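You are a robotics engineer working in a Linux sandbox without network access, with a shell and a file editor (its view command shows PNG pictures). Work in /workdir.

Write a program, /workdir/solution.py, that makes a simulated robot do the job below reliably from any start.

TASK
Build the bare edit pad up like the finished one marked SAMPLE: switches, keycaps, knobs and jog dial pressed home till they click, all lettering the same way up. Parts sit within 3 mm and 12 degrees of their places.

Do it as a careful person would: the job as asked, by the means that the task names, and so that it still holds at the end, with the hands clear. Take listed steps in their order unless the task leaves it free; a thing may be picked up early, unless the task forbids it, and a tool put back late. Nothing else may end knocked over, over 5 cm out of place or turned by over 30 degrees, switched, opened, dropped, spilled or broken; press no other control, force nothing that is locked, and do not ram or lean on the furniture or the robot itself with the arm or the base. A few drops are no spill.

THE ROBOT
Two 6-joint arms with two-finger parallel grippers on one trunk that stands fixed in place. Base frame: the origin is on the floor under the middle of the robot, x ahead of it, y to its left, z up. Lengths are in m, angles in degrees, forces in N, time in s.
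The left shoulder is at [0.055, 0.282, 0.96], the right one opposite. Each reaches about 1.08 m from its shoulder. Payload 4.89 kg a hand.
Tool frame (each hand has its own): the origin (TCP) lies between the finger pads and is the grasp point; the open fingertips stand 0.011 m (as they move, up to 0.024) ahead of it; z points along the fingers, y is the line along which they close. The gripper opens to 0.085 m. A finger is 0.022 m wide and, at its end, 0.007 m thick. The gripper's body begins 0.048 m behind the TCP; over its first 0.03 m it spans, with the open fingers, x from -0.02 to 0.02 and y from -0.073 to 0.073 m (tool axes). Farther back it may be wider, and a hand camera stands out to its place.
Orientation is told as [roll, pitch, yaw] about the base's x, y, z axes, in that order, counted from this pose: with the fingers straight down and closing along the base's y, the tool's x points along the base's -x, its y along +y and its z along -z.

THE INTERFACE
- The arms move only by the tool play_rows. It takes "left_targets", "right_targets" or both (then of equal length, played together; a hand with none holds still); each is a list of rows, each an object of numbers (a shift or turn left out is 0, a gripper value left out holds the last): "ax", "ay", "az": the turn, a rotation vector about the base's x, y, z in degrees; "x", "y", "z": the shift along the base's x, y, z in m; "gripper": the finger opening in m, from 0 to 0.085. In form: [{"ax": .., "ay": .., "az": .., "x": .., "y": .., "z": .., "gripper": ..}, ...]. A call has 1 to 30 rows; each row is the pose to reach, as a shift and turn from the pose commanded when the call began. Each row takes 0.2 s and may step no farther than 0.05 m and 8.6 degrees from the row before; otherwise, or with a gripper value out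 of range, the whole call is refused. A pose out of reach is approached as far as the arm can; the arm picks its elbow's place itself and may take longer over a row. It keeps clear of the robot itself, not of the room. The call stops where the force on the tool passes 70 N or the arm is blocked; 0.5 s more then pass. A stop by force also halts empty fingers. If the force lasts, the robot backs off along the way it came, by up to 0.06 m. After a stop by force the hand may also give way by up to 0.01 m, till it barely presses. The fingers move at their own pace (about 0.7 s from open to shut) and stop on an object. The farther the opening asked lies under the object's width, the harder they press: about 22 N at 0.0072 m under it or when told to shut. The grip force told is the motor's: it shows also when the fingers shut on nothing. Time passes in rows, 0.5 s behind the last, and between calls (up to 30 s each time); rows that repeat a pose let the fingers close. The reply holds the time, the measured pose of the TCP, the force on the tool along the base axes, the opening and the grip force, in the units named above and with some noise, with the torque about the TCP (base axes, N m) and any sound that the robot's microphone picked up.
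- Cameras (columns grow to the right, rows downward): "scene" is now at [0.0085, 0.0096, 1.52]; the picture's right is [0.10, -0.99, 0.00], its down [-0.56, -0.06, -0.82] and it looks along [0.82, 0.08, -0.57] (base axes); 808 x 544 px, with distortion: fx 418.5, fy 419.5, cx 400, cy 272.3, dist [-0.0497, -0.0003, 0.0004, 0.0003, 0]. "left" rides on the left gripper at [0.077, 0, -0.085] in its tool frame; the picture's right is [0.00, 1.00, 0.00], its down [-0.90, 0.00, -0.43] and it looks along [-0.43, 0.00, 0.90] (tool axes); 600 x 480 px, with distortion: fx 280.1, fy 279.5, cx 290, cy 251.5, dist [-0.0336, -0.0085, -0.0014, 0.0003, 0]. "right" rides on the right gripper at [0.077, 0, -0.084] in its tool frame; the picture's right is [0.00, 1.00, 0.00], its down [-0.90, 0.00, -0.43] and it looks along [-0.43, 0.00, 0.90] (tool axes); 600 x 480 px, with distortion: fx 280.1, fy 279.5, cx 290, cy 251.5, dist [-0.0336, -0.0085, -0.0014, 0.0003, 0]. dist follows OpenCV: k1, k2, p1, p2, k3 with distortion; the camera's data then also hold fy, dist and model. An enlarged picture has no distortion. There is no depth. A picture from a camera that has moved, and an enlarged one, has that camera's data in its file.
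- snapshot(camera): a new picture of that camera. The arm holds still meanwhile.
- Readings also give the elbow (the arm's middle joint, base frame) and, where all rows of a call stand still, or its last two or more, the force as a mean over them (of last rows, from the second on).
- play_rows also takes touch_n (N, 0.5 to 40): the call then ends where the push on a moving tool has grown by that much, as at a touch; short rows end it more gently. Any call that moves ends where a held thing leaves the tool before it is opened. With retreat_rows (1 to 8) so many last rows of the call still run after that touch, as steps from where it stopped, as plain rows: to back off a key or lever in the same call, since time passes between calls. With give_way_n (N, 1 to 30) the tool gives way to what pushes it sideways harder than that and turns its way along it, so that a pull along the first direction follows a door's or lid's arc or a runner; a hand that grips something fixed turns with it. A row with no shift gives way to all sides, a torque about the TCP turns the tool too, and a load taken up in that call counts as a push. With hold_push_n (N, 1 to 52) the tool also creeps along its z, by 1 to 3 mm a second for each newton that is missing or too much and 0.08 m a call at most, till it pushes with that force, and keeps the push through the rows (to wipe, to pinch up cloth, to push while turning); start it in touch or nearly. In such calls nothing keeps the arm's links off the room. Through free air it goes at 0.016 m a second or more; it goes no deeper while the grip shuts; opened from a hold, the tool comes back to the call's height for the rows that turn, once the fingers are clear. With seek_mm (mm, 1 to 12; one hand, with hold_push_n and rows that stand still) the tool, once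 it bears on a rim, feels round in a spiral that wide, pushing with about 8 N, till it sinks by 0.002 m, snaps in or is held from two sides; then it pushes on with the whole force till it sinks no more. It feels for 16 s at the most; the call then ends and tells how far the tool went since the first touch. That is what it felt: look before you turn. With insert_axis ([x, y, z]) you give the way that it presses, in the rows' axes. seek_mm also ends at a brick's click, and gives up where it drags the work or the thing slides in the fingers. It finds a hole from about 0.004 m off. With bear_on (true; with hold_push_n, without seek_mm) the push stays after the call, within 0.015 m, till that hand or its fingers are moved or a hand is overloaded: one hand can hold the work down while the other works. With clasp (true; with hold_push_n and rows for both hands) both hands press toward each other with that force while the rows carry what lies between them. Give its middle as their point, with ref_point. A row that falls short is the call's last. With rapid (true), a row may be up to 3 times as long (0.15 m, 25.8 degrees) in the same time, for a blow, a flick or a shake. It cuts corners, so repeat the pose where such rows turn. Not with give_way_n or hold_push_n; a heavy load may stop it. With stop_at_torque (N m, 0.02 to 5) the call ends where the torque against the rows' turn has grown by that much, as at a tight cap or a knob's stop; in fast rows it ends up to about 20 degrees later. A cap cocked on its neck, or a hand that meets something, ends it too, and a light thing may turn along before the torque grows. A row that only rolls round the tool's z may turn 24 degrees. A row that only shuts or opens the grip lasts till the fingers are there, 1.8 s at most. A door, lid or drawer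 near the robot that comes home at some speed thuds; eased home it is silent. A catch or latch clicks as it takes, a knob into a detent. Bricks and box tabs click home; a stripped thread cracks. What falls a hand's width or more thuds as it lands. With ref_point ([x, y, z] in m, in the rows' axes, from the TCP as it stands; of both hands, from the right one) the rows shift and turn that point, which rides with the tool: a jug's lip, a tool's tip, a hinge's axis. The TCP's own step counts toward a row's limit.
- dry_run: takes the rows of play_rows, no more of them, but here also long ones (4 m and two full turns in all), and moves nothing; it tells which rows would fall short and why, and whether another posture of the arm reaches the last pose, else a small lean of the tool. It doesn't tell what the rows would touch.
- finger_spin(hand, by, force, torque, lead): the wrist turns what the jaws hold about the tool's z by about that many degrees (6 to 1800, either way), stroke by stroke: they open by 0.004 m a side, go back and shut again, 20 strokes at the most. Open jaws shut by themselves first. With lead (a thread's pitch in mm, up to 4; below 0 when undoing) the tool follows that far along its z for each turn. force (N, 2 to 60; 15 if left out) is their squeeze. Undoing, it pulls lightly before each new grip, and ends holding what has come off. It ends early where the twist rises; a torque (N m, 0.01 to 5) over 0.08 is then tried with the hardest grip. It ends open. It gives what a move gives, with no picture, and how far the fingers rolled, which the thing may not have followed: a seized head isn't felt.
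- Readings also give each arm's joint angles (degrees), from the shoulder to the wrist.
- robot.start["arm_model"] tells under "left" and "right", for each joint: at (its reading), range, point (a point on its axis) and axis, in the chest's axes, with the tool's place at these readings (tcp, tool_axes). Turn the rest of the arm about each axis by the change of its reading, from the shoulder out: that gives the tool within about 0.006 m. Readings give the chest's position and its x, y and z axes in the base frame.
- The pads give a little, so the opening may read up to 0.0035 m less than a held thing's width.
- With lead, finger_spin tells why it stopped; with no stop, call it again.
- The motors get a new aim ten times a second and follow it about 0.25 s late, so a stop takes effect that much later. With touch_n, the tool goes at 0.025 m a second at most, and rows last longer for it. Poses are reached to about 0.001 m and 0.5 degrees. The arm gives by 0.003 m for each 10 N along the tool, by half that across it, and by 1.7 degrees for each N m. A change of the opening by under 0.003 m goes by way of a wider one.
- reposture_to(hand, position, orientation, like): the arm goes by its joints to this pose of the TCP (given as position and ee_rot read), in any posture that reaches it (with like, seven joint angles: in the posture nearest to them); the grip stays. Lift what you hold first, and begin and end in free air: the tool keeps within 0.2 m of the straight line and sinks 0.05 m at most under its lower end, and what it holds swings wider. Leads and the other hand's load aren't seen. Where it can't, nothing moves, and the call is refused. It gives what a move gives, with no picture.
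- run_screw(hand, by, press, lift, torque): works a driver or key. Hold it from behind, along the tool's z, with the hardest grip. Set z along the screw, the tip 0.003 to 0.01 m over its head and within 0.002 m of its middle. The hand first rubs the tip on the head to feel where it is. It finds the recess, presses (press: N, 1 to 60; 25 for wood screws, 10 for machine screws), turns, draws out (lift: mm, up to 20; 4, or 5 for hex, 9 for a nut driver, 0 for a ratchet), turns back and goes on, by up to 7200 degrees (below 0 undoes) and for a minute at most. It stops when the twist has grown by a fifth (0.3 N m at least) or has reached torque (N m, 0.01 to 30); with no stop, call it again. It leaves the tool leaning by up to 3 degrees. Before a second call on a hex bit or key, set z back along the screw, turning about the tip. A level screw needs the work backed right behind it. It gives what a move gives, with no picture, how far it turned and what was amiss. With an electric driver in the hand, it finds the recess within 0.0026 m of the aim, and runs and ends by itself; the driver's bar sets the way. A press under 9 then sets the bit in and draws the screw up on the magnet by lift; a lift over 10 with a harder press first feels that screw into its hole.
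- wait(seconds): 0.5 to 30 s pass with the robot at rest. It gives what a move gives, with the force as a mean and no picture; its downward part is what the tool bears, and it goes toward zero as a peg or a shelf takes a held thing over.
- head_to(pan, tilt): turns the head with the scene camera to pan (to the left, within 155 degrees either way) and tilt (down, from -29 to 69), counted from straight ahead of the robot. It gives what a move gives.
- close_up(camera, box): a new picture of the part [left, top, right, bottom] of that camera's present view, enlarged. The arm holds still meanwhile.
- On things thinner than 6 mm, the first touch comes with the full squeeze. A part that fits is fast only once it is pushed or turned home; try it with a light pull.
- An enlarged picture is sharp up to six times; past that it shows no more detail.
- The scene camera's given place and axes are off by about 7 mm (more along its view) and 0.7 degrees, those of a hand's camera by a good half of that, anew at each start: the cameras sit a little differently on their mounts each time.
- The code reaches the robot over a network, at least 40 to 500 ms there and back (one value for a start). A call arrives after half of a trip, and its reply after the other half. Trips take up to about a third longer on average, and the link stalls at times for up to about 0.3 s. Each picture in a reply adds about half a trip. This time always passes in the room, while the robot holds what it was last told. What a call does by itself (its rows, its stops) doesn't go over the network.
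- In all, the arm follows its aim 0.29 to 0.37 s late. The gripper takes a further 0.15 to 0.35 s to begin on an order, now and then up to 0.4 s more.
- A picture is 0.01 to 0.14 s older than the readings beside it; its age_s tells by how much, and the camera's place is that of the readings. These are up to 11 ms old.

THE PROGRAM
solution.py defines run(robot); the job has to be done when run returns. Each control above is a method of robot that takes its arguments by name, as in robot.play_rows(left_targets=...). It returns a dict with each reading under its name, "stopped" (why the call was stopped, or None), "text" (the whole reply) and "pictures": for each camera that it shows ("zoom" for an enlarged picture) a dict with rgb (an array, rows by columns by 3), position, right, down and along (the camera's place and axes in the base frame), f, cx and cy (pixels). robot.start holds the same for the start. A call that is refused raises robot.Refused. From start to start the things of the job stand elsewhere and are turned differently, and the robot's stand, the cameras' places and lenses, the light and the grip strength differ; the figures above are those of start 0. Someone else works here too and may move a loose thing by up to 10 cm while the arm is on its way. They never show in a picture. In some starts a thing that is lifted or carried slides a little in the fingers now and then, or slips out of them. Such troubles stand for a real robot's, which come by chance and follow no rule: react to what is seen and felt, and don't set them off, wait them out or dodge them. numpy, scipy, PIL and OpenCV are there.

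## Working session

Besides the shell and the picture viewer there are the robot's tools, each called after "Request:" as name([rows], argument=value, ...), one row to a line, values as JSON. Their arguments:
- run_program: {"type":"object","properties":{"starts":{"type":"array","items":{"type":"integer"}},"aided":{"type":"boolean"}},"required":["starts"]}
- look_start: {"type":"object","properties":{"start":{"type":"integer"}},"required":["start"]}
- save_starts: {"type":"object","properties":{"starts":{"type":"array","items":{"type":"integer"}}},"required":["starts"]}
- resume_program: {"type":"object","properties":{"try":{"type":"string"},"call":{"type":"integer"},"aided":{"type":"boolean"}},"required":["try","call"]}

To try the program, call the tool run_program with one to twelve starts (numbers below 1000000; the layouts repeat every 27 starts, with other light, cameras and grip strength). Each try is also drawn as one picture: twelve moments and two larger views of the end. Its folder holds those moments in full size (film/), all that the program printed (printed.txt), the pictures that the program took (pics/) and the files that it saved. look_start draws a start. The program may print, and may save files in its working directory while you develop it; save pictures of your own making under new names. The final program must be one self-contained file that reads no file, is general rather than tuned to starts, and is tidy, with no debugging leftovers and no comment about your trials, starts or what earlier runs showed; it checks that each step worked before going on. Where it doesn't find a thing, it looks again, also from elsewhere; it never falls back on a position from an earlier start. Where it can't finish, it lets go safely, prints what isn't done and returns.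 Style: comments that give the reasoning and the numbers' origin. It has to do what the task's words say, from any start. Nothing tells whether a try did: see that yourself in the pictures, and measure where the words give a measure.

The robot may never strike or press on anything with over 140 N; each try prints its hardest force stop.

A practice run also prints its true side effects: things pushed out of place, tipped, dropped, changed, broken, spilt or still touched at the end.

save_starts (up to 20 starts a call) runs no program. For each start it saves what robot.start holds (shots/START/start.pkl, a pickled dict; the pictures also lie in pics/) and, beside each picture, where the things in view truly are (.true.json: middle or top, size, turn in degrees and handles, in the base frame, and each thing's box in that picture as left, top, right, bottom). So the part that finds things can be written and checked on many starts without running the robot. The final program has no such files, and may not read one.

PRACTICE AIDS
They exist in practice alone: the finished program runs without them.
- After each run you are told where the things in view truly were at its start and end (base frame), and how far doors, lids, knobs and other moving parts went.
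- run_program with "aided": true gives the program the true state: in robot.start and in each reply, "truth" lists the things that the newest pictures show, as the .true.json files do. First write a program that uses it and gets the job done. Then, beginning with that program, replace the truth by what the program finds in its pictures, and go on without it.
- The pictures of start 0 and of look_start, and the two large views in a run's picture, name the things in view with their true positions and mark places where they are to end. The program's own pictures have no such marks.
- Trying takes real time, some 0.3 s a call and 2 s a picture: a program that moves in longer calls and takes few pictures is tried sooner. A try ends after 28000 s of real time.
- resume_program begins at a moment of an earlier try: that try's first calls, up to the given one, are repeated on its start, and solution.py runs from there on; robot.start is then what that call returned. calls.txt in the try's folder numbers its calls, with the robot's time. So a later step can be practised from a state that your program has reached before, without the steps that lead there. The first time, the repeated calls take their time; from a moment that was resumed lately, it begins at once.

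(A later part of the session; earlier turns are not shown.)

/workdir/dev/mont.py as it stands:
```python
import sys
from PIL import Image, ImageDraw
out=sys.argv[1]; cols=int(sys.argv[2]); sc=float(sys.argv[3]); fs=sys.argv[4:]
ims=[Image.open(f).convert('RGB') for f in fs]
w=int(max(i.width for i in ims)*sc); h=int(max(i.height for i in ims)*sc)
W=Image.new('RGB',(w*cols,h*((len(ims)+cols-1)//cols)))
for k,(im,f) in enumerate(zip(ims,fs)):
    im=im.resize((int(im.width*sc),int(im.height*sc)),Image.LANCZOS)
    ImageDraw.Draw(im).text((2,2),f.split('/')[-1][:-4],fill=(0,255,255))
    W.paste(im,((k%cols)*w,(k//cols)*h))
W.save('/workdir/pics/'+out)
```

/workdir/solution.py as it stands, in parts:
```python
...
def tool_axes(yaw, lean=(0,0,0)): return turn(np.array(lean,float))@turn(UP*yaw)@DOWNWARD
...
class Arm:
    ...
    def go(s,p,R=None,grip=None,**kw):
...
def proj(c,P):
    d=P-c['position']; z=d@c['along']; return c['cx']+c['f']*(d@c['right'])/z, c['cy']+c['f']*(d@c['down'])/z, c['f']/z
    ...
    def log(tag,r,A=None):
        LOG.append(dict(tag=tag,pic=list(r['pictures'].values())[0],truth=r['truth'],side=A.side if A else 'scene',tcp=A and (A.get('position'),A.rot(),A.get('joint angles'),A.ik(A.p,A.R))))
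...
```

Request:
run_program(starts=[29,30,46], aided=true)

```text
start 29: the program ran to its end; ended at 57 s after 37 calls; force stops 0; side effects: none; picture: runs/008_start29/film.png
truly, at the start (base frame, m): bare edit pad middle [0.795, 0.0, 0.798], turned -90.0 degrees; key switch middle [0.756, 0.119, 0.788], turned 13.0 degrees; rec keycap middle [0.746, -0.157, 0.786], turned -84.0 degrees; key switch middle [0.685, 0.066, 0.787], turned -51.0 degrees; play keycap middle [0.792, -0.429, 0.786], turned 119.0 degrees; key switch middle [0.679, 0.113, 0.787], turned 7.0 degrees; stop keycap middle [0.69, -0.31, 0.786], turned 156.0 degrees; key switch middle [0.67, 0.257, 0.787], turned -91.0 degrees; loop keycap middle [0.695, -0.149, 0.786], turned -147.0 degrees; key switch middle [0.878, -0.018, 0.787], turned -56.0 degrees; undo keycap middle [0.741, -0.341, 0.786], turned 57.0 degrees; key switch middle [0.881, 0.366, 0.787], turned -37.0 degrees; mark keycap middle [0.706, -0.075, 0.786], turned 120.0 degrees; key switch middle [0.884, 0.226, 0.787], turned 43.0 degrees; solo keycap middle [0.719, -0.2, 0.786], turned -77.0 degrees; key switch middle [0.825, 0.283, 0.787], turned -3.0 degrees
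truly, at the end (base frame, m): bare edit pad middle [0.795, 0.0, 0.798], turned -90.0 degrees; key switch middle [0.756, 0.119, 0.788], turned 13.0 degrees; rec keycap middle [0.746, -0.157, 0.786], turned -84.0 degrees; key switch middle [0.685, 0.066, 0.787], turned -51.0 degrees; play keycap middle [0.792, -0.429, 0.786], turned 119.0 degrees; key switch middle [0.679, 0.113, 0.787], turned 7.0 degrees; stop keycap middle [0.69, -0.31, 0.786], turned 156.0 degrees; key switch middle [0.67, 0.257, 0.787], turned -91.0 degrees; loop keycap middle [0.695, -0.149, 0.786], turned -147.0 degrees; key switch middle [0.878, -0.018, 0.787], turned -56.0 degrees; undo keycap middle [0.741, -0.341, 0.786], turned 57.0 degrees; key switch middle [0.881, 0.366, 0.787], turned -37.0 degrees; mark keycap middle [0.706, -0.075, 0.786], turned 120.0 degrees; key switch middle [0.884, 0.226, 0.787], turned 43.0 degrees; solo keycap middle [0.719, -0.2, 0.786], turned -77.0 degrees; key switch middle [0.825, 0.283, 0.787], turned -3.0 degrees
62.62100148200989

start 30: the program ran to its end; ended at 62 s after 37 calls; force stops 0; side effects: none; picture: runs/008_start30/film.png
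truly, at the start (base frame, m): bare edit pad middle [0.895, 0.2, 0.798], turned -90.0 degrees; key switch middle [0.786, 0.513, 0.787], turned -167.0 degrees; rec keycap middle [0.984, 0.224, 0.786], turned 61.0 degrees; key switch middle [0.976, 0.522, 0.787], turned -121.0 degrees; play keycap middle [0.829, 0.015, 0.786], turned 125.0 degrees; key switch middle [0.778, 0.151, 0.787], turned 29.0 degrees; stop keycap middle [0.838, -0.074, 0.786], turned -148.0 degrees; key switch middle [0.939, 0.373, 0.787], turned -118.0 degrees; loop keycap middle [0.78, 0.014, 0.786], turned -36.0 degrees; key switch middle [0.906, 0.323, 0.787], turned -165.0 degrees; undo keycap middle [0.769, -0.027, 0.786], turned 78.0 degrees; key switch middle [0.926, 0.414, 0.787], turned 180.0 degrees; mark keycap middle [0.887, -0.167, 0.786], turned 50.0 degrees; key switch middle [0.773, 0.437, 0.787], turned 36.0 degrees; solo keycap middle [0.816, 0.153, 0.786], turned -158.0 degrees; key switch middle [0.974, 0.338, 0.787], turned 176.0 degrees
truly, at the end (base frame, m): bare edit pad middle [0.895, 0.2, 0.798], turned -90.0 degrees; key switch middle [0.786, 0.513, 0.787], turned -167.0 degrees; rec keycap middle [0.984, 0.224, 0.786], turned 61.0 degrees; key switch middle [0.976, 0.522, 0.787], turned -121.0 degrees; play keycap middle [0.829, 0.015, 0.786], turned 125.0 degrees; key switch middle [0.778, 0.151, 0.787], turned 29.0 degrees; stop keycap middle [0.838, -0.074, 0.786], turned -148.0 degrees; key switch middle [0.939, 0.373, 0.787], turned -118.0 degrees; loop keycap middle [0.78, 0.014, 0.786], turned -36.0 degrees; key switch middle [0.906, 0.323, 0.787], turned -165.0 degrees; undo keycap middle [0.769, -0.027, 0.786], turned 78.0 degrees; key switch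 middle [0.926, 0.414, 0.787], turned 180.0 degrees; mark keycap middle [0.887, -0.167, 0.786], turned 50.0 degrees; key switch middle [0.773, 0.437, 0.787], turned 36.0 degrees; solo keycap middle [0.816, 0.153, 0.786], turned -158.0 degrees; key switch middle [0.974, 0.338, 0.787], turned 176.0 degrees
OFF left [0.895 0.38  0.974] 0.007170076708097342 (np.float64(0.7691426704530835), np.float64(-9.222867529038218)) [-6.8 50.7  0.  41.2 91.7 90.  -9.5] None
65.50129818916321

start 46: the program ran to its end; ended at 67 s after 37 calls; force stops 0; side effects: none; picture: runs/008_start46/film.png
truly, at the start (base frame, m): bare edit pad middle [0.862, 0.0, 0.798], turned 55.0 degrees; key switch middle [0.87, 0.355, 0.787], turned -24.0 degrees; rec keycap middle [0.865, -0.172, 0.786], turned -77.0 degrees; key switch middle [0.948, 0.382, 0.787], turned 4.0 degrees; play keycap middle [0.826, -0.382, 0.786], turned 85.0 degrees; key switch middle [0.847, 0.309, 0.787], turned -133.0 degrees; stop keycap middle [0.824, -0.177, 0.786], turned -139.0 degrees; key switch middle [0.995, 0.043, 0.787], turned -149.0 degrees; loop keycap middle [0.799, -0.138, 0.786], turned -80.0 degrees; key switch middle [0.799, 0.309, 0.787], turned 100.0 degrees; undo keycap middle [0.86, -0.294, 0.786], turned -92.0 degrees; key switch middle [0.921, 0.201, 0.787], turned 95.0 degrees; mark keycap middle [0.822, -0.291, 0.786], turned -19.0 degrees; key switch middle [0.991, -0.056, 0.787], turned 112.0 degrees; solo keycap middle [0.782, -0.207, 0.786], turned 91.0 degrees; key switch middle [0.778, 0.179, 0.787], turned 171.0 degrees
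truly, at the end (base frame, m): bare edit pad middle [0.862, 0.0, 0.798], turned 55.0 degrees; key switch middle [0.87, 0.355, 0.787], turned -24.0 degrees; rec keycap middle [0.865, -0.172, 0.786], turned -77.0 degrees; key switch middle [0.948, 0.382, 0.787], turned 4.0 degrees; play keycap middle [0.826, -0.382, 0.786], turned 85.0 degrees; key switch middle [0.847, 0.309, 0.787], turned -133.0 degrees; stop keycap middle [0.824, -0.177, 0.786], turned -139.0 degrees; key switch middle [0.995, 0.043, 0.787], turned -149.0 degrees; loop keycap middle [0.799, -0.138, 0.786], turned -80.0 degrees; key switch middle [0.799, 0.309, 0.787], turned 100.0 degrees; undo keycap middle [0.86, -0.294, 0.786], turned -92.0 degrees; key switch middle [0.921, 0.201, 0.787], turned 95.0 degrees; mark keycap middle [0.822, -0.291, 0.786], turned -19.0 degrees; key switch middle [0.991, -0.056, 0.787], turned 112.0 degrees; solo keycap middle [0.782, -0.207, 0.786], turned 91.0 degrees; key switch middle [0.778, 0.179, 0.787], turned 171.0 degrees
65.63537454605103
```

```bash
cd /workdir; ls runs; D=$(ls -d runs/*start30); cd $D/pics; python3 /workdir/dev/mont.py a.png 5 0.48 $(ls *.png | grep -v ^000)
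```

```text
003_start0
004_start0
005_start0
006_start0
007_start0
008_start29
008_start30
008_start46
```

View /workdir/pics/a.png

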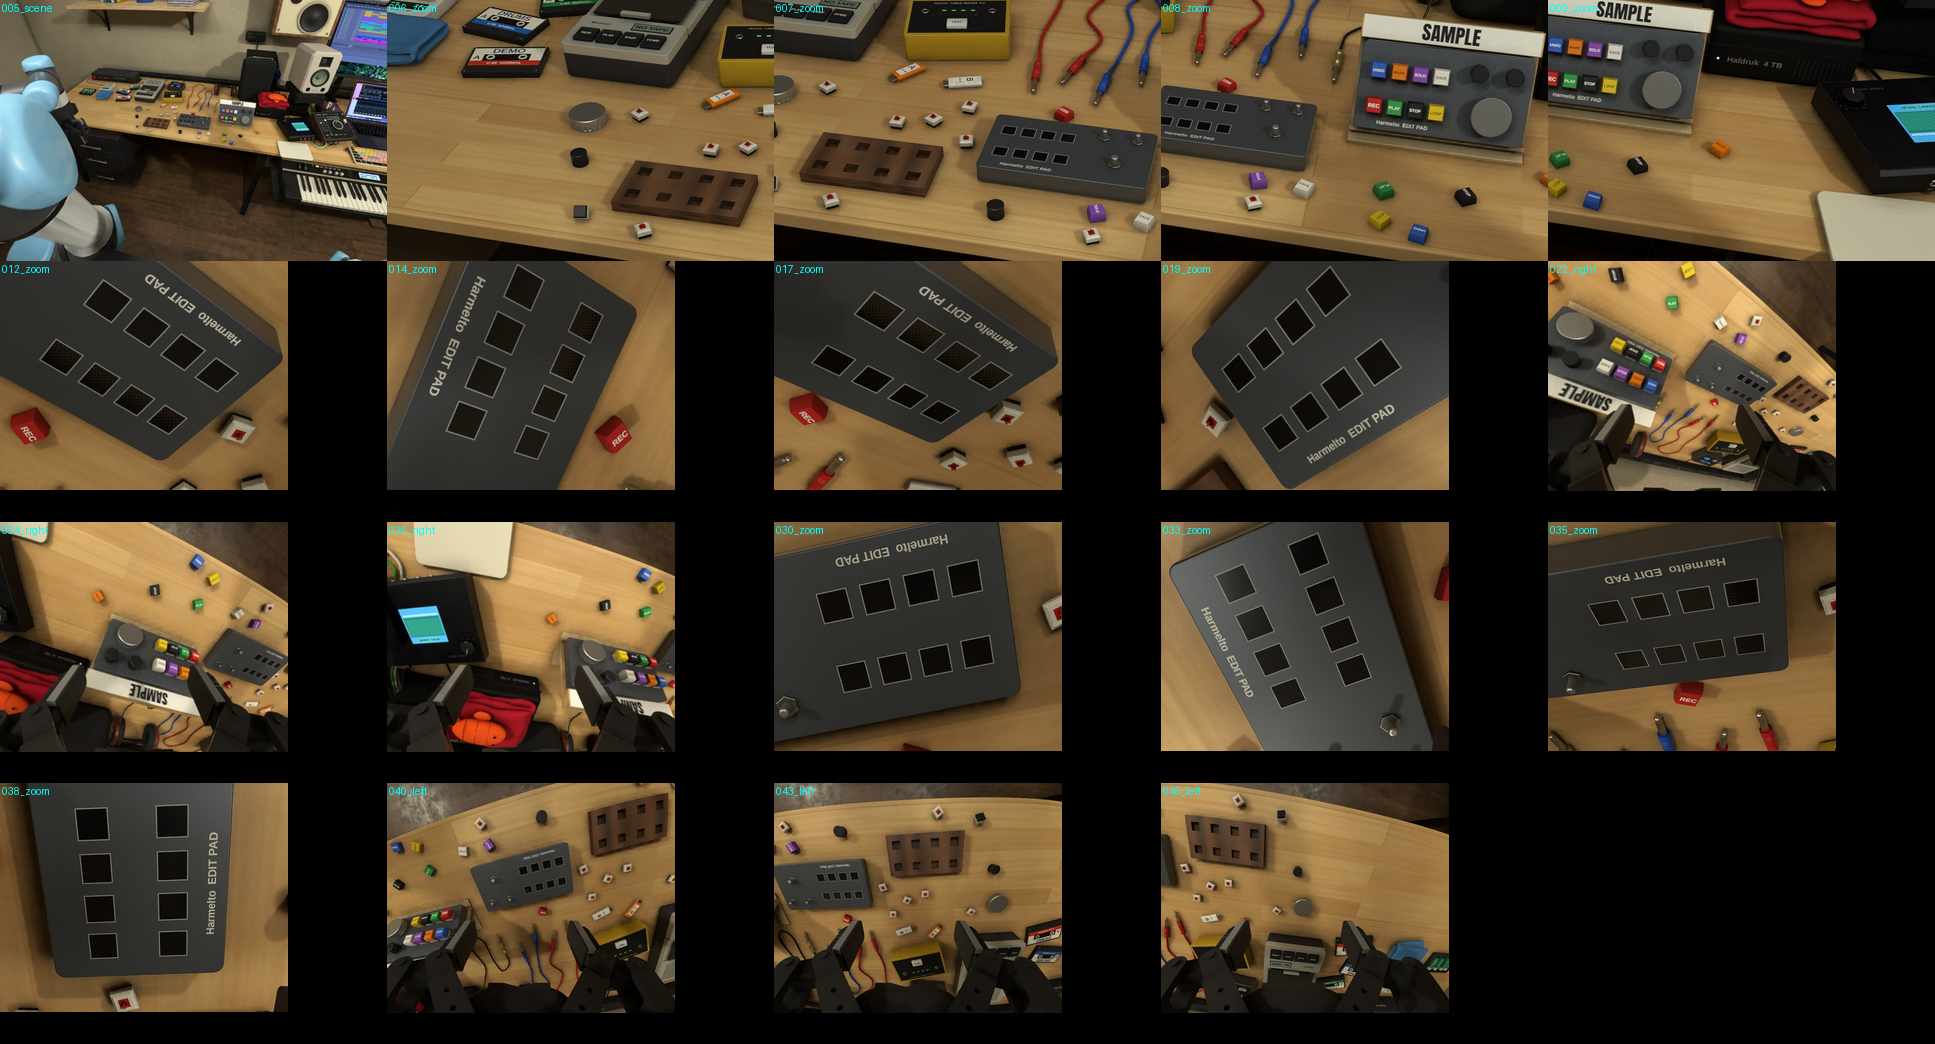

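```bash
cd /workdir; cat >> solution.py <<'EOF'
    if abs(pad['yaw']+177)<3:
        LOG.clear()
        robot.head_to(pan=0,tilt=20)
        L.go([0.5,0.3,1.1],tool_axes(0)); L.go([0.55,0.1,1.3],tool_axes(0))
        c=robot.snapshot(camera='scene')['pictures']['scene']
        for yaw,g in ((0,0.028),(0,0.056),(90,0.028)):
            L.go([0.55,0.0,1.3],tool_axes(yaw,(0,15,0)),grip=g)
            u,v,s=proj(c,L.p-L.R[:,2]*0.08); w=0.36*s
            log('g',robot.close_up(camera='scene',box=[float(x) for x in (u-w/2,v-w/3,u+w/2,v+w/3)]),L)
        pickle.dump(LOG,open('grip.pkl','wb'))
EOF
```

```text
(no output)
```

Request:
run_program(starts=[27,32,37,41,42,43,47,51,52], aided=true)

```text
start 27: the program ran to its end; ended at 57 s after 37 calls; force stops 0; side effects: none; picture: runs/009_start27/film.png
truly, at the start (base frame, m): bare edit pad middle [0.795, 0.15, 0.798], turned -90.0 degrees; key switch middle [0.829, 0.489, 0.787], turned -5.0 degrees; rec keycap middle [0.679, 0.133, 0.786], turned 155.0 degrees; key switch middle [0.835, 0.379, 0.787], turned 89.0 degrees; play keycap middle [0.693, -0.094, 0.786], turned 108.0 degrees; key switch middle [0.699, 0.108, 0.787], turned 127.0 degrees; stop keycap middle [0.762, -0.159, 0.786], turned 39.0 degrees; key switch middle [0.684, 0.231, 0.787], turned -164.0 degrees; loop keycap middle [0.706, -0.017, 0.786], turned -3.0 degrees; key switch middle [0.865, 0.505, 0.787], turned -91.0 degrees; undo keycap middle [0.897, 0.077, 0.786], turned -148.0 degrees; key switch middle [0.834, 0.44, 0.787], turned -120.0 degrees; mark keycap middle [0.882, 0.121, 0.786], turned -71.0 degrees; key switch middle [0.698, 0.038, 0.787], turned -173.0 degrees; solo keycap middle [0.669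, -0.046, 0.786], turned 162.0 degrees; key switch middle [0.68, 0.176, 0.787], turned 45.0 degrees
truly, at the end (base frame, m): bare edit pad middle [0.795, 0.15, 0.798], turned -90.0 degrees; key switch middle [0.829, 0.489, 0.787], turned -5.0 degrees; rec keycap middle [0.679, 0.133, 0.786], turned 155.0 degrees; key switch middle [0.835, 0.379, 0.787], turned 89.0 degrees; play keycap middle [0.693, -0.094, 0.786], turned 108.0 degrees; key switch middle [0.699, 0.108, 0.787], turned 127.0 degrees; stop keycap middle [0.762, -0.159, 0.786], turned 39.0 degrees; key switch middle [0.684, 0.231, 0.787], turned -164.0 degrees; loop keycap middle [0.706, -0.017, 0.786], turned -3.0 degrees; key switch middle [0.865, 0.505, 0.787], turned -91.0 degrees; undo keycap middle [0.897, 0.077, 0.786], turned -148.0 degrees; key switch middle [0.834, 0.44, 0.787], turned -120.0 degrees; mark keycap middle [0.882, 0.121, 0.786], turned -71.0 degrees; key switch middle [0.698, 0.038, 0.787], turned -173.0 degrees; solo keycap middle [0.669, -0.046, 0.786], turned 162.0 degrees; key switch middle [0.68, 0.176, 0.787], turned 45.0 degrees
74.41433787345886

start 32: the program ran to its end; ended at 66 s after 37 calls; force stops 0; side effects: none; picture: runs/009_start32/film.png
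truly, at the start (base frame, m): bare edit pad middle [0.845, 0.1, 0.798], turned -90.0 degrees; key switch middle [0.76, 0.196, 0.787], turned -84.0 degrees; rec keycap middle [0.807, -0.075, 0.786], turned -166.0 degrees; key switch middle [0.756, 0.062, 0.787], turned -38.0 degrees; play keycap middle [0.79, -0.21, 0.786], turned 146.0 degrees; key switch middle [0.917, 0.297, 0.787], turned 14.0 degrees; stop keycap middle [0.75, 0.019, 0.786], turned -132.0 degrees; key switch middle [0.947, -0.008, 0.787], turned 142.0 degrees; loop keycap middle [0.767, -0.033, 0.786], turned -138.0 degrees; key switch middle [0.842, 0.404, 0.787], turned 63.0 degrees; undo keycap middle [0.743, -0.215, 0.786], turned -173.0 degrees; key switch middle [0.885, 0.294, 0.787], turned 176.0 degrees; mark keycap middle [0.957, 0.118, 0.786], turned 162.0 degrees; key switch middle [0.735, 0.416, 0.787], turned 173.0 degrees; solo keycap middle [0.716, -0.024, 0.786], turned 30.0 degrees; key switch middle [0.905, 0.238, 0.787], turned -19.0 degrees
truly, at the end (base frame, m): bare edit pad middle [0.845, 0.1, 0.798], turned -90.0 degrees; key switch middle [0.76, 0.196, 0.787], turned -84.0 degrees; rec keycap middle [0.807, -0.075, 0.786], turned -166.0 degrees; key switch middle [0.756, 0.062, 0.787], turned -38.0 degrees; play keycap middle [0.79, -0.21, 0.786], turned 146.0 degrees; key switch middle [0.917, 0.297, 0.787], turned 14.0 degrees; stop keycap middle [0.75, 0.019, 0.786], turned -132.0 degrees; key switch middle [0.947, -0.008, 0.787], turned 142.0 degrees; loop keycap middle [0.767, -0.033, 0.786], turned -138.0 degrees; key switch middle [0.842, 0.404, 0.787], turned 63.0 degrees; undo keycap middle [0.743, -0.215, 0.786], turned -173.0 degrees; key switch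 middle [0.885, 0.294, 0.787], turned 176.0 degrees; mark keycap middle [0.957, 0.118, 0.786], turned 162.0 degrees; key switch middle [0.735, 0.416, 0.787], turned 173.0 degrees; solo keycap middle [0.716, -0.024, 0.786], turned 30.0 degrees; key switch middle [0.905, 0.238, 0.787], turned -19.0 degrees
75.42068362236023

start 37: the program ran to its end; ended at 59 s after 37 calls; force stops 0; side effects: none; picture: runs/009_start37/film.png
truly, at the start (base frame, m): bare edit pad middle [0.895, 0.15, 0.798], turned -90.0 degrees; key switch middle [0.947, 0.379, 0.787], turned -162.0 degrees; rec keycap middle [0.796, 0.168, 0.786], turned -174.0 degrees; key switch middle [0.824, 0.265, 0.787], turned -41.0 degrees; play keycap middle [0.831, 0.007, 0.786], turned 130.0 degrees; key switch middle [0.892, 0.555, 0.787], turned -7.0 degrees; stop keycap middle [0.875, -0.13, 0.786], turned -87.0 degrees; key switch middle [0.779, 0.049, 0.787], turned 12.0 degrees; loop keycap middle [0.997, 0.254, 0.786], turned -118.0 degrees; key switch middle [0.804, 0.49, 0.787], turned 141.0 degrees; undo keycap middle [0.984, -0.246, 0.786], turned 163.0 degrees; key switch middle [0.78, 0.223, 0.787], turned 83.0 degrees; mark keycap middle [0.926, -0.272, 0.786], turned 5.0 degrees; key switch middle [0.99, 0.167, 0.787], turned 120.0 degrees; solo keycap middle [0.817, -0.037, 0.786], turned -31.0 degrees; key switch middle [0.811, 0.129, 0.787], turned -106.0 degrees
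truly, at the end (base frame, m): bare edit pad middle [0.895, 0.15, 0.798], turned -90.0 degrees; key switch middle [0.947, 0.379, 0.787], turned -162.0 degrees; rec keycap middle [0.796, 0.168, 0.786], turned -174.0 degrees; key switch middle [0.824, 0.265, 0.787], turned -41.0 degrees; play keycap middle [0.831, 0.007, 0.786], turned 130.0 degrees; key switch middle [0.892, 0.555, 0.787], turned -7.0 degrees; stop keycap middle [0.875, -0.13, 0.786], turned -87.0 degrees; key switch middle [0.779, 0.049, 0.787], turned 12.0 degrees; loop keycap middle [0.997, 0.254, 0.786], turned -118.0 degrees; key switch middle [0.804, 0.49, 0.787], turned 141.0 degrees; undo keycap middle [0.984, -0.246, 0.786], turned 163.0 degrees; key switch middle [0.78, 0.223, 0.787], turned 83.0 degrees; mark keycap middle [0.926, -0.272, 0.786], turned 5.0 degrees; key switch middle [0.99, 0.167, 0.787], turned 120.0 degrees; solo keycap middle [0.817, -0.037, 0.786], turned -31.0 degrees; key switch middle [0.811, 0.129, 0.787], turned -106.0 degrees
77.21233439445496

start 41: the program ran to its end; ended at 57 s after 37 calls; force stops 0; side effects: none; picture: runs/009_start41/film.png
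truly, at the start (base frame, m): bare edit pad middle [0.895, 0.1, 0.798], turned -90.0 degrees; key switch middle [0.907, 0.266, 0.787], turned -107.0 degrees; rec keycap middle [0.831, -0.055, 0.786], turned -97.0 degrees; key switch middle [0.787, 0.297, 0.787], turned -65.0 degrees; play keycap middle [0.786, -0.223, 0.786], turned 95.0 degrees; key switch middle [0.774, 0.387, 0.787], turned 32.0 degrees; stop keycap middle [0.833, -0.185, 0.786], turned 114.0 degrees; key switch middle [0.943, 0.226, 0.787], turned 28.0 degrees; loop keycap middle [0.806, 0.078, 0.786], turned 142.0 degrees; key switch middle [0.807, 0.183, 0.787], turned -145.0 degrees; undo keycap middle [0.773, -0.007, 0.786], turned -173.0 degrees; key switch middle [0.875, 0.431, 0.787], turned -101.0 degrees; mark keycap middle [0.991, -0.01, 0.786], turned -133.0 degrees; key switch middle [0.767, 0.189, 0.787], turned 106.0 degrees; solo keycap middle [0.786, -0.103, 0.786], turned -63.0 degrees; key switch middle [0.981, 0.37, 0.787], turned -49.0 degrees
truly, at the end (base frame, m): bare edit pad middle [0.895, 0.1, 0.798], turned -90.0 degrees; key switch middle [0.907, 0.266, 0.787], turned -107.0 degrees; rec keycap middle [0.831, -0.055, 0.786], turned -97.0 degrees; key switch middle [0.787, 0.297, 0.787], turned -65.0 degrees; play keycap middle [0.786, -0.223, 0.786], turned 95.0 degrees; key switch middle [0.774, 0.387, 0.787], turned 32.0 degrees; stop keycap middle [0.833, -0.185, 0.786], turned 114.0 degrees; key switch middle [0.943, 0.226, 0.787], turned 28.0 degrees; loop keycap middle [0.806, 0.078, 0.786], turned 142.0 degrees; key switch middle [0.807, 0.183, 0.787], turned -145.0 degrees; undo keycap middle [0.773, -0.007, 0.786], turned -173.0 degrees; key switch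 middle [0.875, 0.431, 0.787], turned -101.0 degrees; mark keycap middle [0.991, -0.01, 0.786], turned -133.0 degrees; key switch middle [0.767, 0.189, 0.787], turned 106.0 degrees; solo keycap middle [0.786, -0.103, 0.786], turned -63.0 degrees; key switch middle [0.981, 0.37, 0.787], turned -49.0 degrees
66.59694790840149

start 42: the program ran to its end; ended at 66 s after 37 calls; force stops 0; side effects: none; picture: runs/009_start42/film.png
truly, at the start (base frame, m): bare edit pad middle [0.895, 0.1, 0.798], turned -90.0 degrees; key switch middle [0.867, 0.455, 0.787], turned -5.0 degrees; rec keycap middle [0.996, 0.189, 0.786], turned -121.0 degrees; key switch middle [0.978, 0.084, 0.787], turned 134.0 degrees; play keycap middle [0.844, -0.127, 0.786], turned 177.0 degrees; key switch middle [0.836, -0.041, 0.787], turned 27.0 degrees; stop keycap middle [0.822, -0.252, 0.786], turned -48.0 degrees; key switch middle [0.916, 0.23, 0.787], turned 117.0 degrees; loop keycap middle [0.997, 0.14, 0.786], turned -35.0 degrees; key switch middle [0.878, 0.39, 0.787], turned 6.0 degrees; undo keycap middle [0.946, -0.308, 0.786], turned -127.0 degrees; key switch middle [0.974, 0.42, 0.787], turned -119.0 degrees; mark keycap middle [0.981, 0.008, 0.786], turned 63.0 degrees; key switch middle [0.81, 0.126, 0.787], turned 134.0 degrees; solo keycap middle [0.808, 0.044, 0.786], turned 117.0 degrees; key switch middle [0.965, 0.231, 0.787], turned 115.0 degrees
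truly, at the end (base frame, m): bare edit pad middle [0.895, 0.1, 0.798], turned -90.0 degrees; key switch middle [0.867, 0.455, 0.787], turned -5.0 degrees; rec keycap middle [0.996, 0.189, 0.786], turned -121.0 degrees; key switch middle [0.978, 0.084, 0.787], turned 134.0 degrees; play keycap middle [0.844, -0.127, 0.786], turned 177.0 degrees; key switch middle [0.836, -0.041, 0.787], turned 27.0 degrees; stop keycap middle [0.822, -0.252, 0.786], turned -48.0 degrees; key switch middle [0.916, 0.23, 0.787], turned 117.0 degrees; loop keycap middle [0.997, 0.14, 0.786], turned -35.0 degrees; key switch middle [0.878, 0.39, 0.787], turned 6.0 degrees; undo keycap middle [0.946, -0.308, 0.786], turned -127.0 degrees; key switch middle [0.974, 0.42, 0.787], turned -119.0 degrees; mark keycap middle [0.981, 0.008, 0.786], turned 63.0 degrees; key switch middle [0.81, 0.126, 0.787], turned 134.0 degrees; solo keycap middle [0.808, 0.044, 0.786], turned 117.0 degrees; key switch middle [0.965, 0.231, 0.787], turned 115.0 degrees
73.2679603099823

start 43: the program ran to its end; ended at 69 s after 37 calls; force stops 0; side effects: none; picture: runs/009_start43/film.png
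truly, at the start (base frame, m): bare edit pad middle [0.846, 0.189, 0.798], turned -90.0 degrees; key switch middle [0.734, 0.508, 0.787], turned -145.0 degrees; rec keycap middle [0.708, 0.1, 0.786], turned 71.0 degrees; key switch middle [0.692, 0.051, 0.787], turned 159.0 degrees; play keycap middle [0.747, -0.232, 0.786], turned 78.0 degrees; key switch middle [0.826, 0.497, 0.787], turned 8.0 degrees; stop keycap middle [0.785, 0.063, 0.786], turned 48.0 degrees; key switch middle [0.748, 0.277, 0.787], turned -137.0 degrees; loop keycap middle [0.683, 0.253, 0.786], turned 93.0 degrees; key switch middle [0.751, 0.121, 0.787], turned 141.0 degrees; undo keycap middle [0.711, -0.187, 0.786], turned 108.0 degrees; key switch middle [0.71, 0.583, 0.787], turned 42.0 degrees; mark keycap middle [0.73, -0.058, 0.786], turned -84.0 degrees; key switch middle [0.83, 0.334, 0.787], turned -56.0 degrees; solo keycap middle [0.747, 0.181, 0.786], turned 14.0 degrees; key switch middle [0.672, 0.165, 0.787], turned -128.0 degrees
truly, at the end (base frame, m): bare edit pad middle [0.846, 0.189, 0.798], turned -90.0 degrees; key switch middle [0.734, 0.508, 0.787], turned -145.0 degrees; rec keycap middle [0.708, 0.1, 0.786], turned 71.0 degrees; key switch middle [0.692, 0.051, 0.787], turned 159.0 degrees; play keycap middle [0.747, -0.232, 0.786], turned 78.0 degrees; key switch middle [0.826, 0.497, 0.787], turned 8.0 degrees; stop keycap middle [0.785, 0.063, 0.786], turned 48.0 degrees; key switch middle [0.748, 0.277, 0.787], turned -137.0 degrees; loop keycap middle [0.683, 0.253, 0.786], turned 93.0 degrees; key switch middle [0.751, 0.121, 0.787], turned 141.0 degrees; undo keycap middle [0.711, -0.187, 0.786], turned 108.0 degrees; key switch middle [0.71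, 0.583, 0.787], turned 42.0 degrees; mark keycap middle [0.73, -0.058, 0.786], turned -84.0 degrees; key switch middle [0.83, 0.334, 0.787], turned -56.0 degrees; solo keycap middle [0.747, 0.181, 0.786], turned 14.0 degrees; key switch middle [0.672, 0.165, 0.787], turned -128.0 degrees
80.00790929794312

start 47: the program ran to its end; ended at 66 s after 37 calls; force stops 0; side effects: none; picture: runs/009_start47/film.png
truly, at the start (base frame, m): bare edit pad middle [0.795, 0.1, 0.798], turned -90.0 degrees; key switch middle [0.693, 0.18, 0.787], turned 119.0 degrees; rec keycap middle [0.7, -0.003, 0.786], turned 44.0 degrees; key switch middle [0.881, 0.207, 0.787], turned -136.0 degrees; play keycap middle [0.715, -0.08, 0.786], turned 96.0 degrees; key switch middle [0.864, 0.475, 0.787], turned -149.0 degrees; stop keycap middle [0.851, -0.25, 0.786], turned 83.0 degrees; key switch middle [0.89, 0.132, 0.787], turned -135.0 degrees; loop keycap middle [0.693, 0.113, 0.786], turned -63.0 degrees; key switch middle [0.794, 0.468, 0.787], turned 120.0 degrees; undo keycap middle [0.718, -0.122, 0.786], turned 126.0 degrees; key switch middle [0.885, 0.327, 0.787], turned 76.0 degrees; mark keycap middle [0.744, -0.279, 0.786], turned 23.0 degrees; key switch middle [0.874, 0.375, 0.787], turned -65.0 degrees; solo keycap middle [0.672, -0.105, 0.786], turned -42.0 degrees; key switch middle [0.706, 0.409, 0.787], turned -124.0 degrees
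truly, at the end (base frame, m): bare edit pad middle [0.795, 0.1, 0.798], turned -90.0 degrees; key switch middle [0.693, 0.18, 0.787], turned 119.0 degrees; rec keycap middle [0.7, -0.003, 0.786], turned 44.0 degrees; key switch middle [0.881, 0.207, 0.787], turned -136.0 degrees; play keycap middle [0.715, -0.08, 0.786], turned 96.0 degrees; key switch middle [0.864, 0.475, 0.787], turned -149.0 degrees; stop keycap middle [0.851, -0.25, 0.786], turned 83.0 degrees; key switch middle [0.89, 0.132, 0.787], turned -135.0 degrees; loop keycap middle [0.693, 0.113, 0.786], turned -63.0 degrees; key switch middle [0.794, 0.468, 0.787], turned 120.0 degrees; undo keycap middle [0.718, -0.122, 0.786], turned 126.0 degrees; key switch middle [0.885, 0.327, 0.787], turned 76.0 degrees; mark keycap middle [0.744, -0.279, 0.786], turned 23.0 degrees; key switch middle [0.874, 0.375, 0.787], turned -65.0 degrees; solo keycap middle [0.672, -0.105, 0.786], turned -42.0 degrees; key switch middle [0.706, 0.409, 0.787], turned -124.0 degrees
71.65425992012024

start 51: the program ran to its end; ended at 64 s after 37 calls; force stops 0; side effects: none; picture: runs/009_start51/film.png
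truly, at the start (base frame, m): bare edit pad middle [0.845, 0.05, 0.798], turned -90.0 degrees; key switch middle [0.914, 0.404, 0.787], turned -8.0 degrees; rec keycap middle [0.714, 0.015, 0.786], turned 92.0 degrees; key switch middle [0.908, 0.215, 0.787], turned 150.0 degrees; play keycap middle [0.763, 0.003, 0.786], turned 105.0 degrees; key switch middle [0.752, 0.041, 0.787], turned 103.0 degrees; stop keycap middle [0.749, -0.155, 0.786], turned 32.0 degrees; key switch middle [0.77, 0.084, 0.787], turned -8.0 degrees; loop keycap middle [0.737, -0.061, 0.786], turned -133.0 degrees; key switch middle [0.889, 0.272, 0.787], turned -120.0 degrees; undo keycap middle [0.792, -0.261, 0.786], turned 104.0 degrees; key switch middle [0.945, 0.136, 0.787], turned -57.0 degrees; mark keycap middle [0.803, -0.21, 0.786], turned 95.0 degrees; key switch middle [0.924, -0.034, 0.787], turned -158.0 degrees; solo keycap middle [0.727, 0.101, 0.786], turned -171.0 degrees; key switch middle [0.715, 0.148, 0.787], turned -4.0 degrees
truly, at the end (base frame, m): bare edit pad middle [0.845, 0.05, 0.798], turned -90.0 degrees; key switch middle [0.914, 0.404, 0.787], turned -8.0 degrees; rec keycap middle [0.714, 0.015, 0.786], turned 92.0 degrees; key switch middle [0.908, 0.215, 0.787], turned 150.0 degrees; play keycap middle [0.763, 0.003, 0.786], turned 105.0 degrees; key switch middle [0.752, 0.041, 0.787], turned 103.0 degrees; stop keycap middle [0.749, -0.155, 0.786], turned 32.0 degrees; key switch middle [0.77, 0.084, 0.787], turned -8.0 degrees; loop keycap middle [0.737, -0.061, 0.786], turned -133.0 degrees; key switch middle [0.889, 0.272, 0.787], turned -120.0 degrees; undo keycap middle [0.792, -0.261, 0.786], turned 104.0 degrees; key switch middle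 [0.945, 0.136, 0.787], turned -57.0 degrees; mark keycap middle [0.803, -0.21, 0.786], turned 95.0 degrees; key switch middle [0.924, -0.034, 0.787], turned -158.0 degrees; solo keycap middle [0.727, 0.101, 0.786], turned -171.0 degrees; key switch middle [0.715, 0.148, 0.787], turned -4.0 degrees
79.5725827217102

start 52: the program ran to its end; ended at 65 s after 47 calls; force stops 0; side effects: none; picture: runs/009_start52/film.png
truly, at the start (base frame, m): bare edit pad middle [0.814, 0.095, 0.798], turned -177.0 degrees; key switch middle [0.902, 0.323, 0.787], turned -168.0 degrees; rec keycap middle [0.798, -0.062, 0.786], turned -89.0 degrees; key switch middle [0.852, 0.402, 0.787], turned -127.0 degrees; play keycap middle [0.817, -0.006, 0.786], turned 163.0 degrees; key switch middle [0.721, 0.32, 0.787], turned 43.0 degrees; stop keycap middle [0.778, -0.22, 0.786], turned -77.0 degrees; key switch middle [0.744, -0.126, 0.787], turned 27.0 degrees; loop keycap middle [0.819, -0.11, 0.786], turned -73.0 degrees; key switch middle [0.721, 0.229, 0.787], turned 63.0 degrees; undo keycap middle [0.716, -0.024, 0.786], turned 179.0 degrees; key switch middle [0.878, 0.181, 0.787], turned 126.0 degrees; mark keycap middle [0.933, -0.355, 0.786], turned -16.0 degrees; key switch middle [0.759, -0.007, 0.787], turned -84.0 degrees; solo keycap middle [0.93, 0.01, 0.786], turned 171.0 degrees; key switch middle [0.863, -0.009, 0.787], turned 52.0 degrees
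truly, at the end (base frame, m): bare edit pad middle [0.814, 0.095, 0.798], turned -177.0 degrees; key switch middle [0.902, 0.323, 0.787], turned -168.0 degrees; rec keycap middle [0.798, -0.062, 0.786], turned -89.0 degrees; key switch middle [0.852, 0.402, 0.787], turned -127.0 degrees; play keycap middle [0.817, -0.006, 0.786], turned 163.0 degrees; key switch middle [0.721, 0.32, 0.787], turned 43.0 degrees; stop keycap middle [0.778, -0.22, 0.786], turned -77.0 degrees; key switch middle [0.744, -0.126, 0.787], turned 27.0 degrees; loop keycap middle [0.819, -0.11, 0.786], turned -73.0 degrees; key switch middle [0.721, 0.229, 0.787], turned 63.0 degrees; undo keycap middle [0.716, -0.024, 0.786], turned 179.0 degrees; key switch middle [0.878, 0.181, 0.787], turned 126.0 degrees; mark keycap middle [0.933, -0.355, 0.786], turned -16.0 degrees; key switch middle [0.759, -0.007, 0.787], turned -84.0 degrees; solo keycap middle [0.93, 0.01, 0.786], turned 171.0 degrees; key switch middle [0.863, -0.009, 0.787], turned 52.0 degrees
56.874982595443726
OFF left [0.55 0.   1.3 ] 0.02006240264773888 (np.float64(0.8351945308215314), np.float64(25.323791889362123)) [24.9 41.9  0.   3.  34.1 84.9 24.5] None
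OFF left [0.55 0.   1.3 ] 0.020223995648733714 (np.float64(0.8351945308215314), np.float64(25.323791889362123)) [24.9 41.9  0.   2.9 34.  84.9 24.5] None
OFF left [0.55 0.   1.3 ] 0.02153462328437626 (np.float64(0.8351945308215314), np.float64(115.32379188936213)) [25.2 41.8  0.   3.3 33.9 85.5 47.1] None
```

```bash
cd /workdir; cat > dev/t.py <<'EOF'
import pickle,numpy as np,cv2
G=pickle.load(open('runs/009_start52/grip.pkl','rb'))
ims=[]
for k,l in enumerate(G):
    c=l['pic']; p,R=l['tcp'][:2]
    ex=R[:,1] if k<2 else R[:,0]
    s=0.0004
    X,Z=np.meshgrid((np.arange(600)-300)*s,(np.arange(600)-525)*s)
    d=p+X[...,None]*ex+Z[...,None]*R[:,2]-c['position']; z=d@c['along']
    im=cv2.remap(c['rgb'],(c['cx']+c['f']*(d@c['right'])/z).astype('f4'),(c['cy']+c['f']*(d@c['down'])/z).astype('f4'),1)
    im=(255*(im/255)**.55).astype('u1')
    im[::25,::3]=(0,255,0); im[::3,::25]=(0,255,0); im[525]=(255,0,0); im[:,300]=(255,0,0)
    ims.append(im)
cv2.imwrite('pics/a.png',np.hstack(ims)[...,::-1])
EOF
python3 dev/t.py
```

```text
(no output)
```

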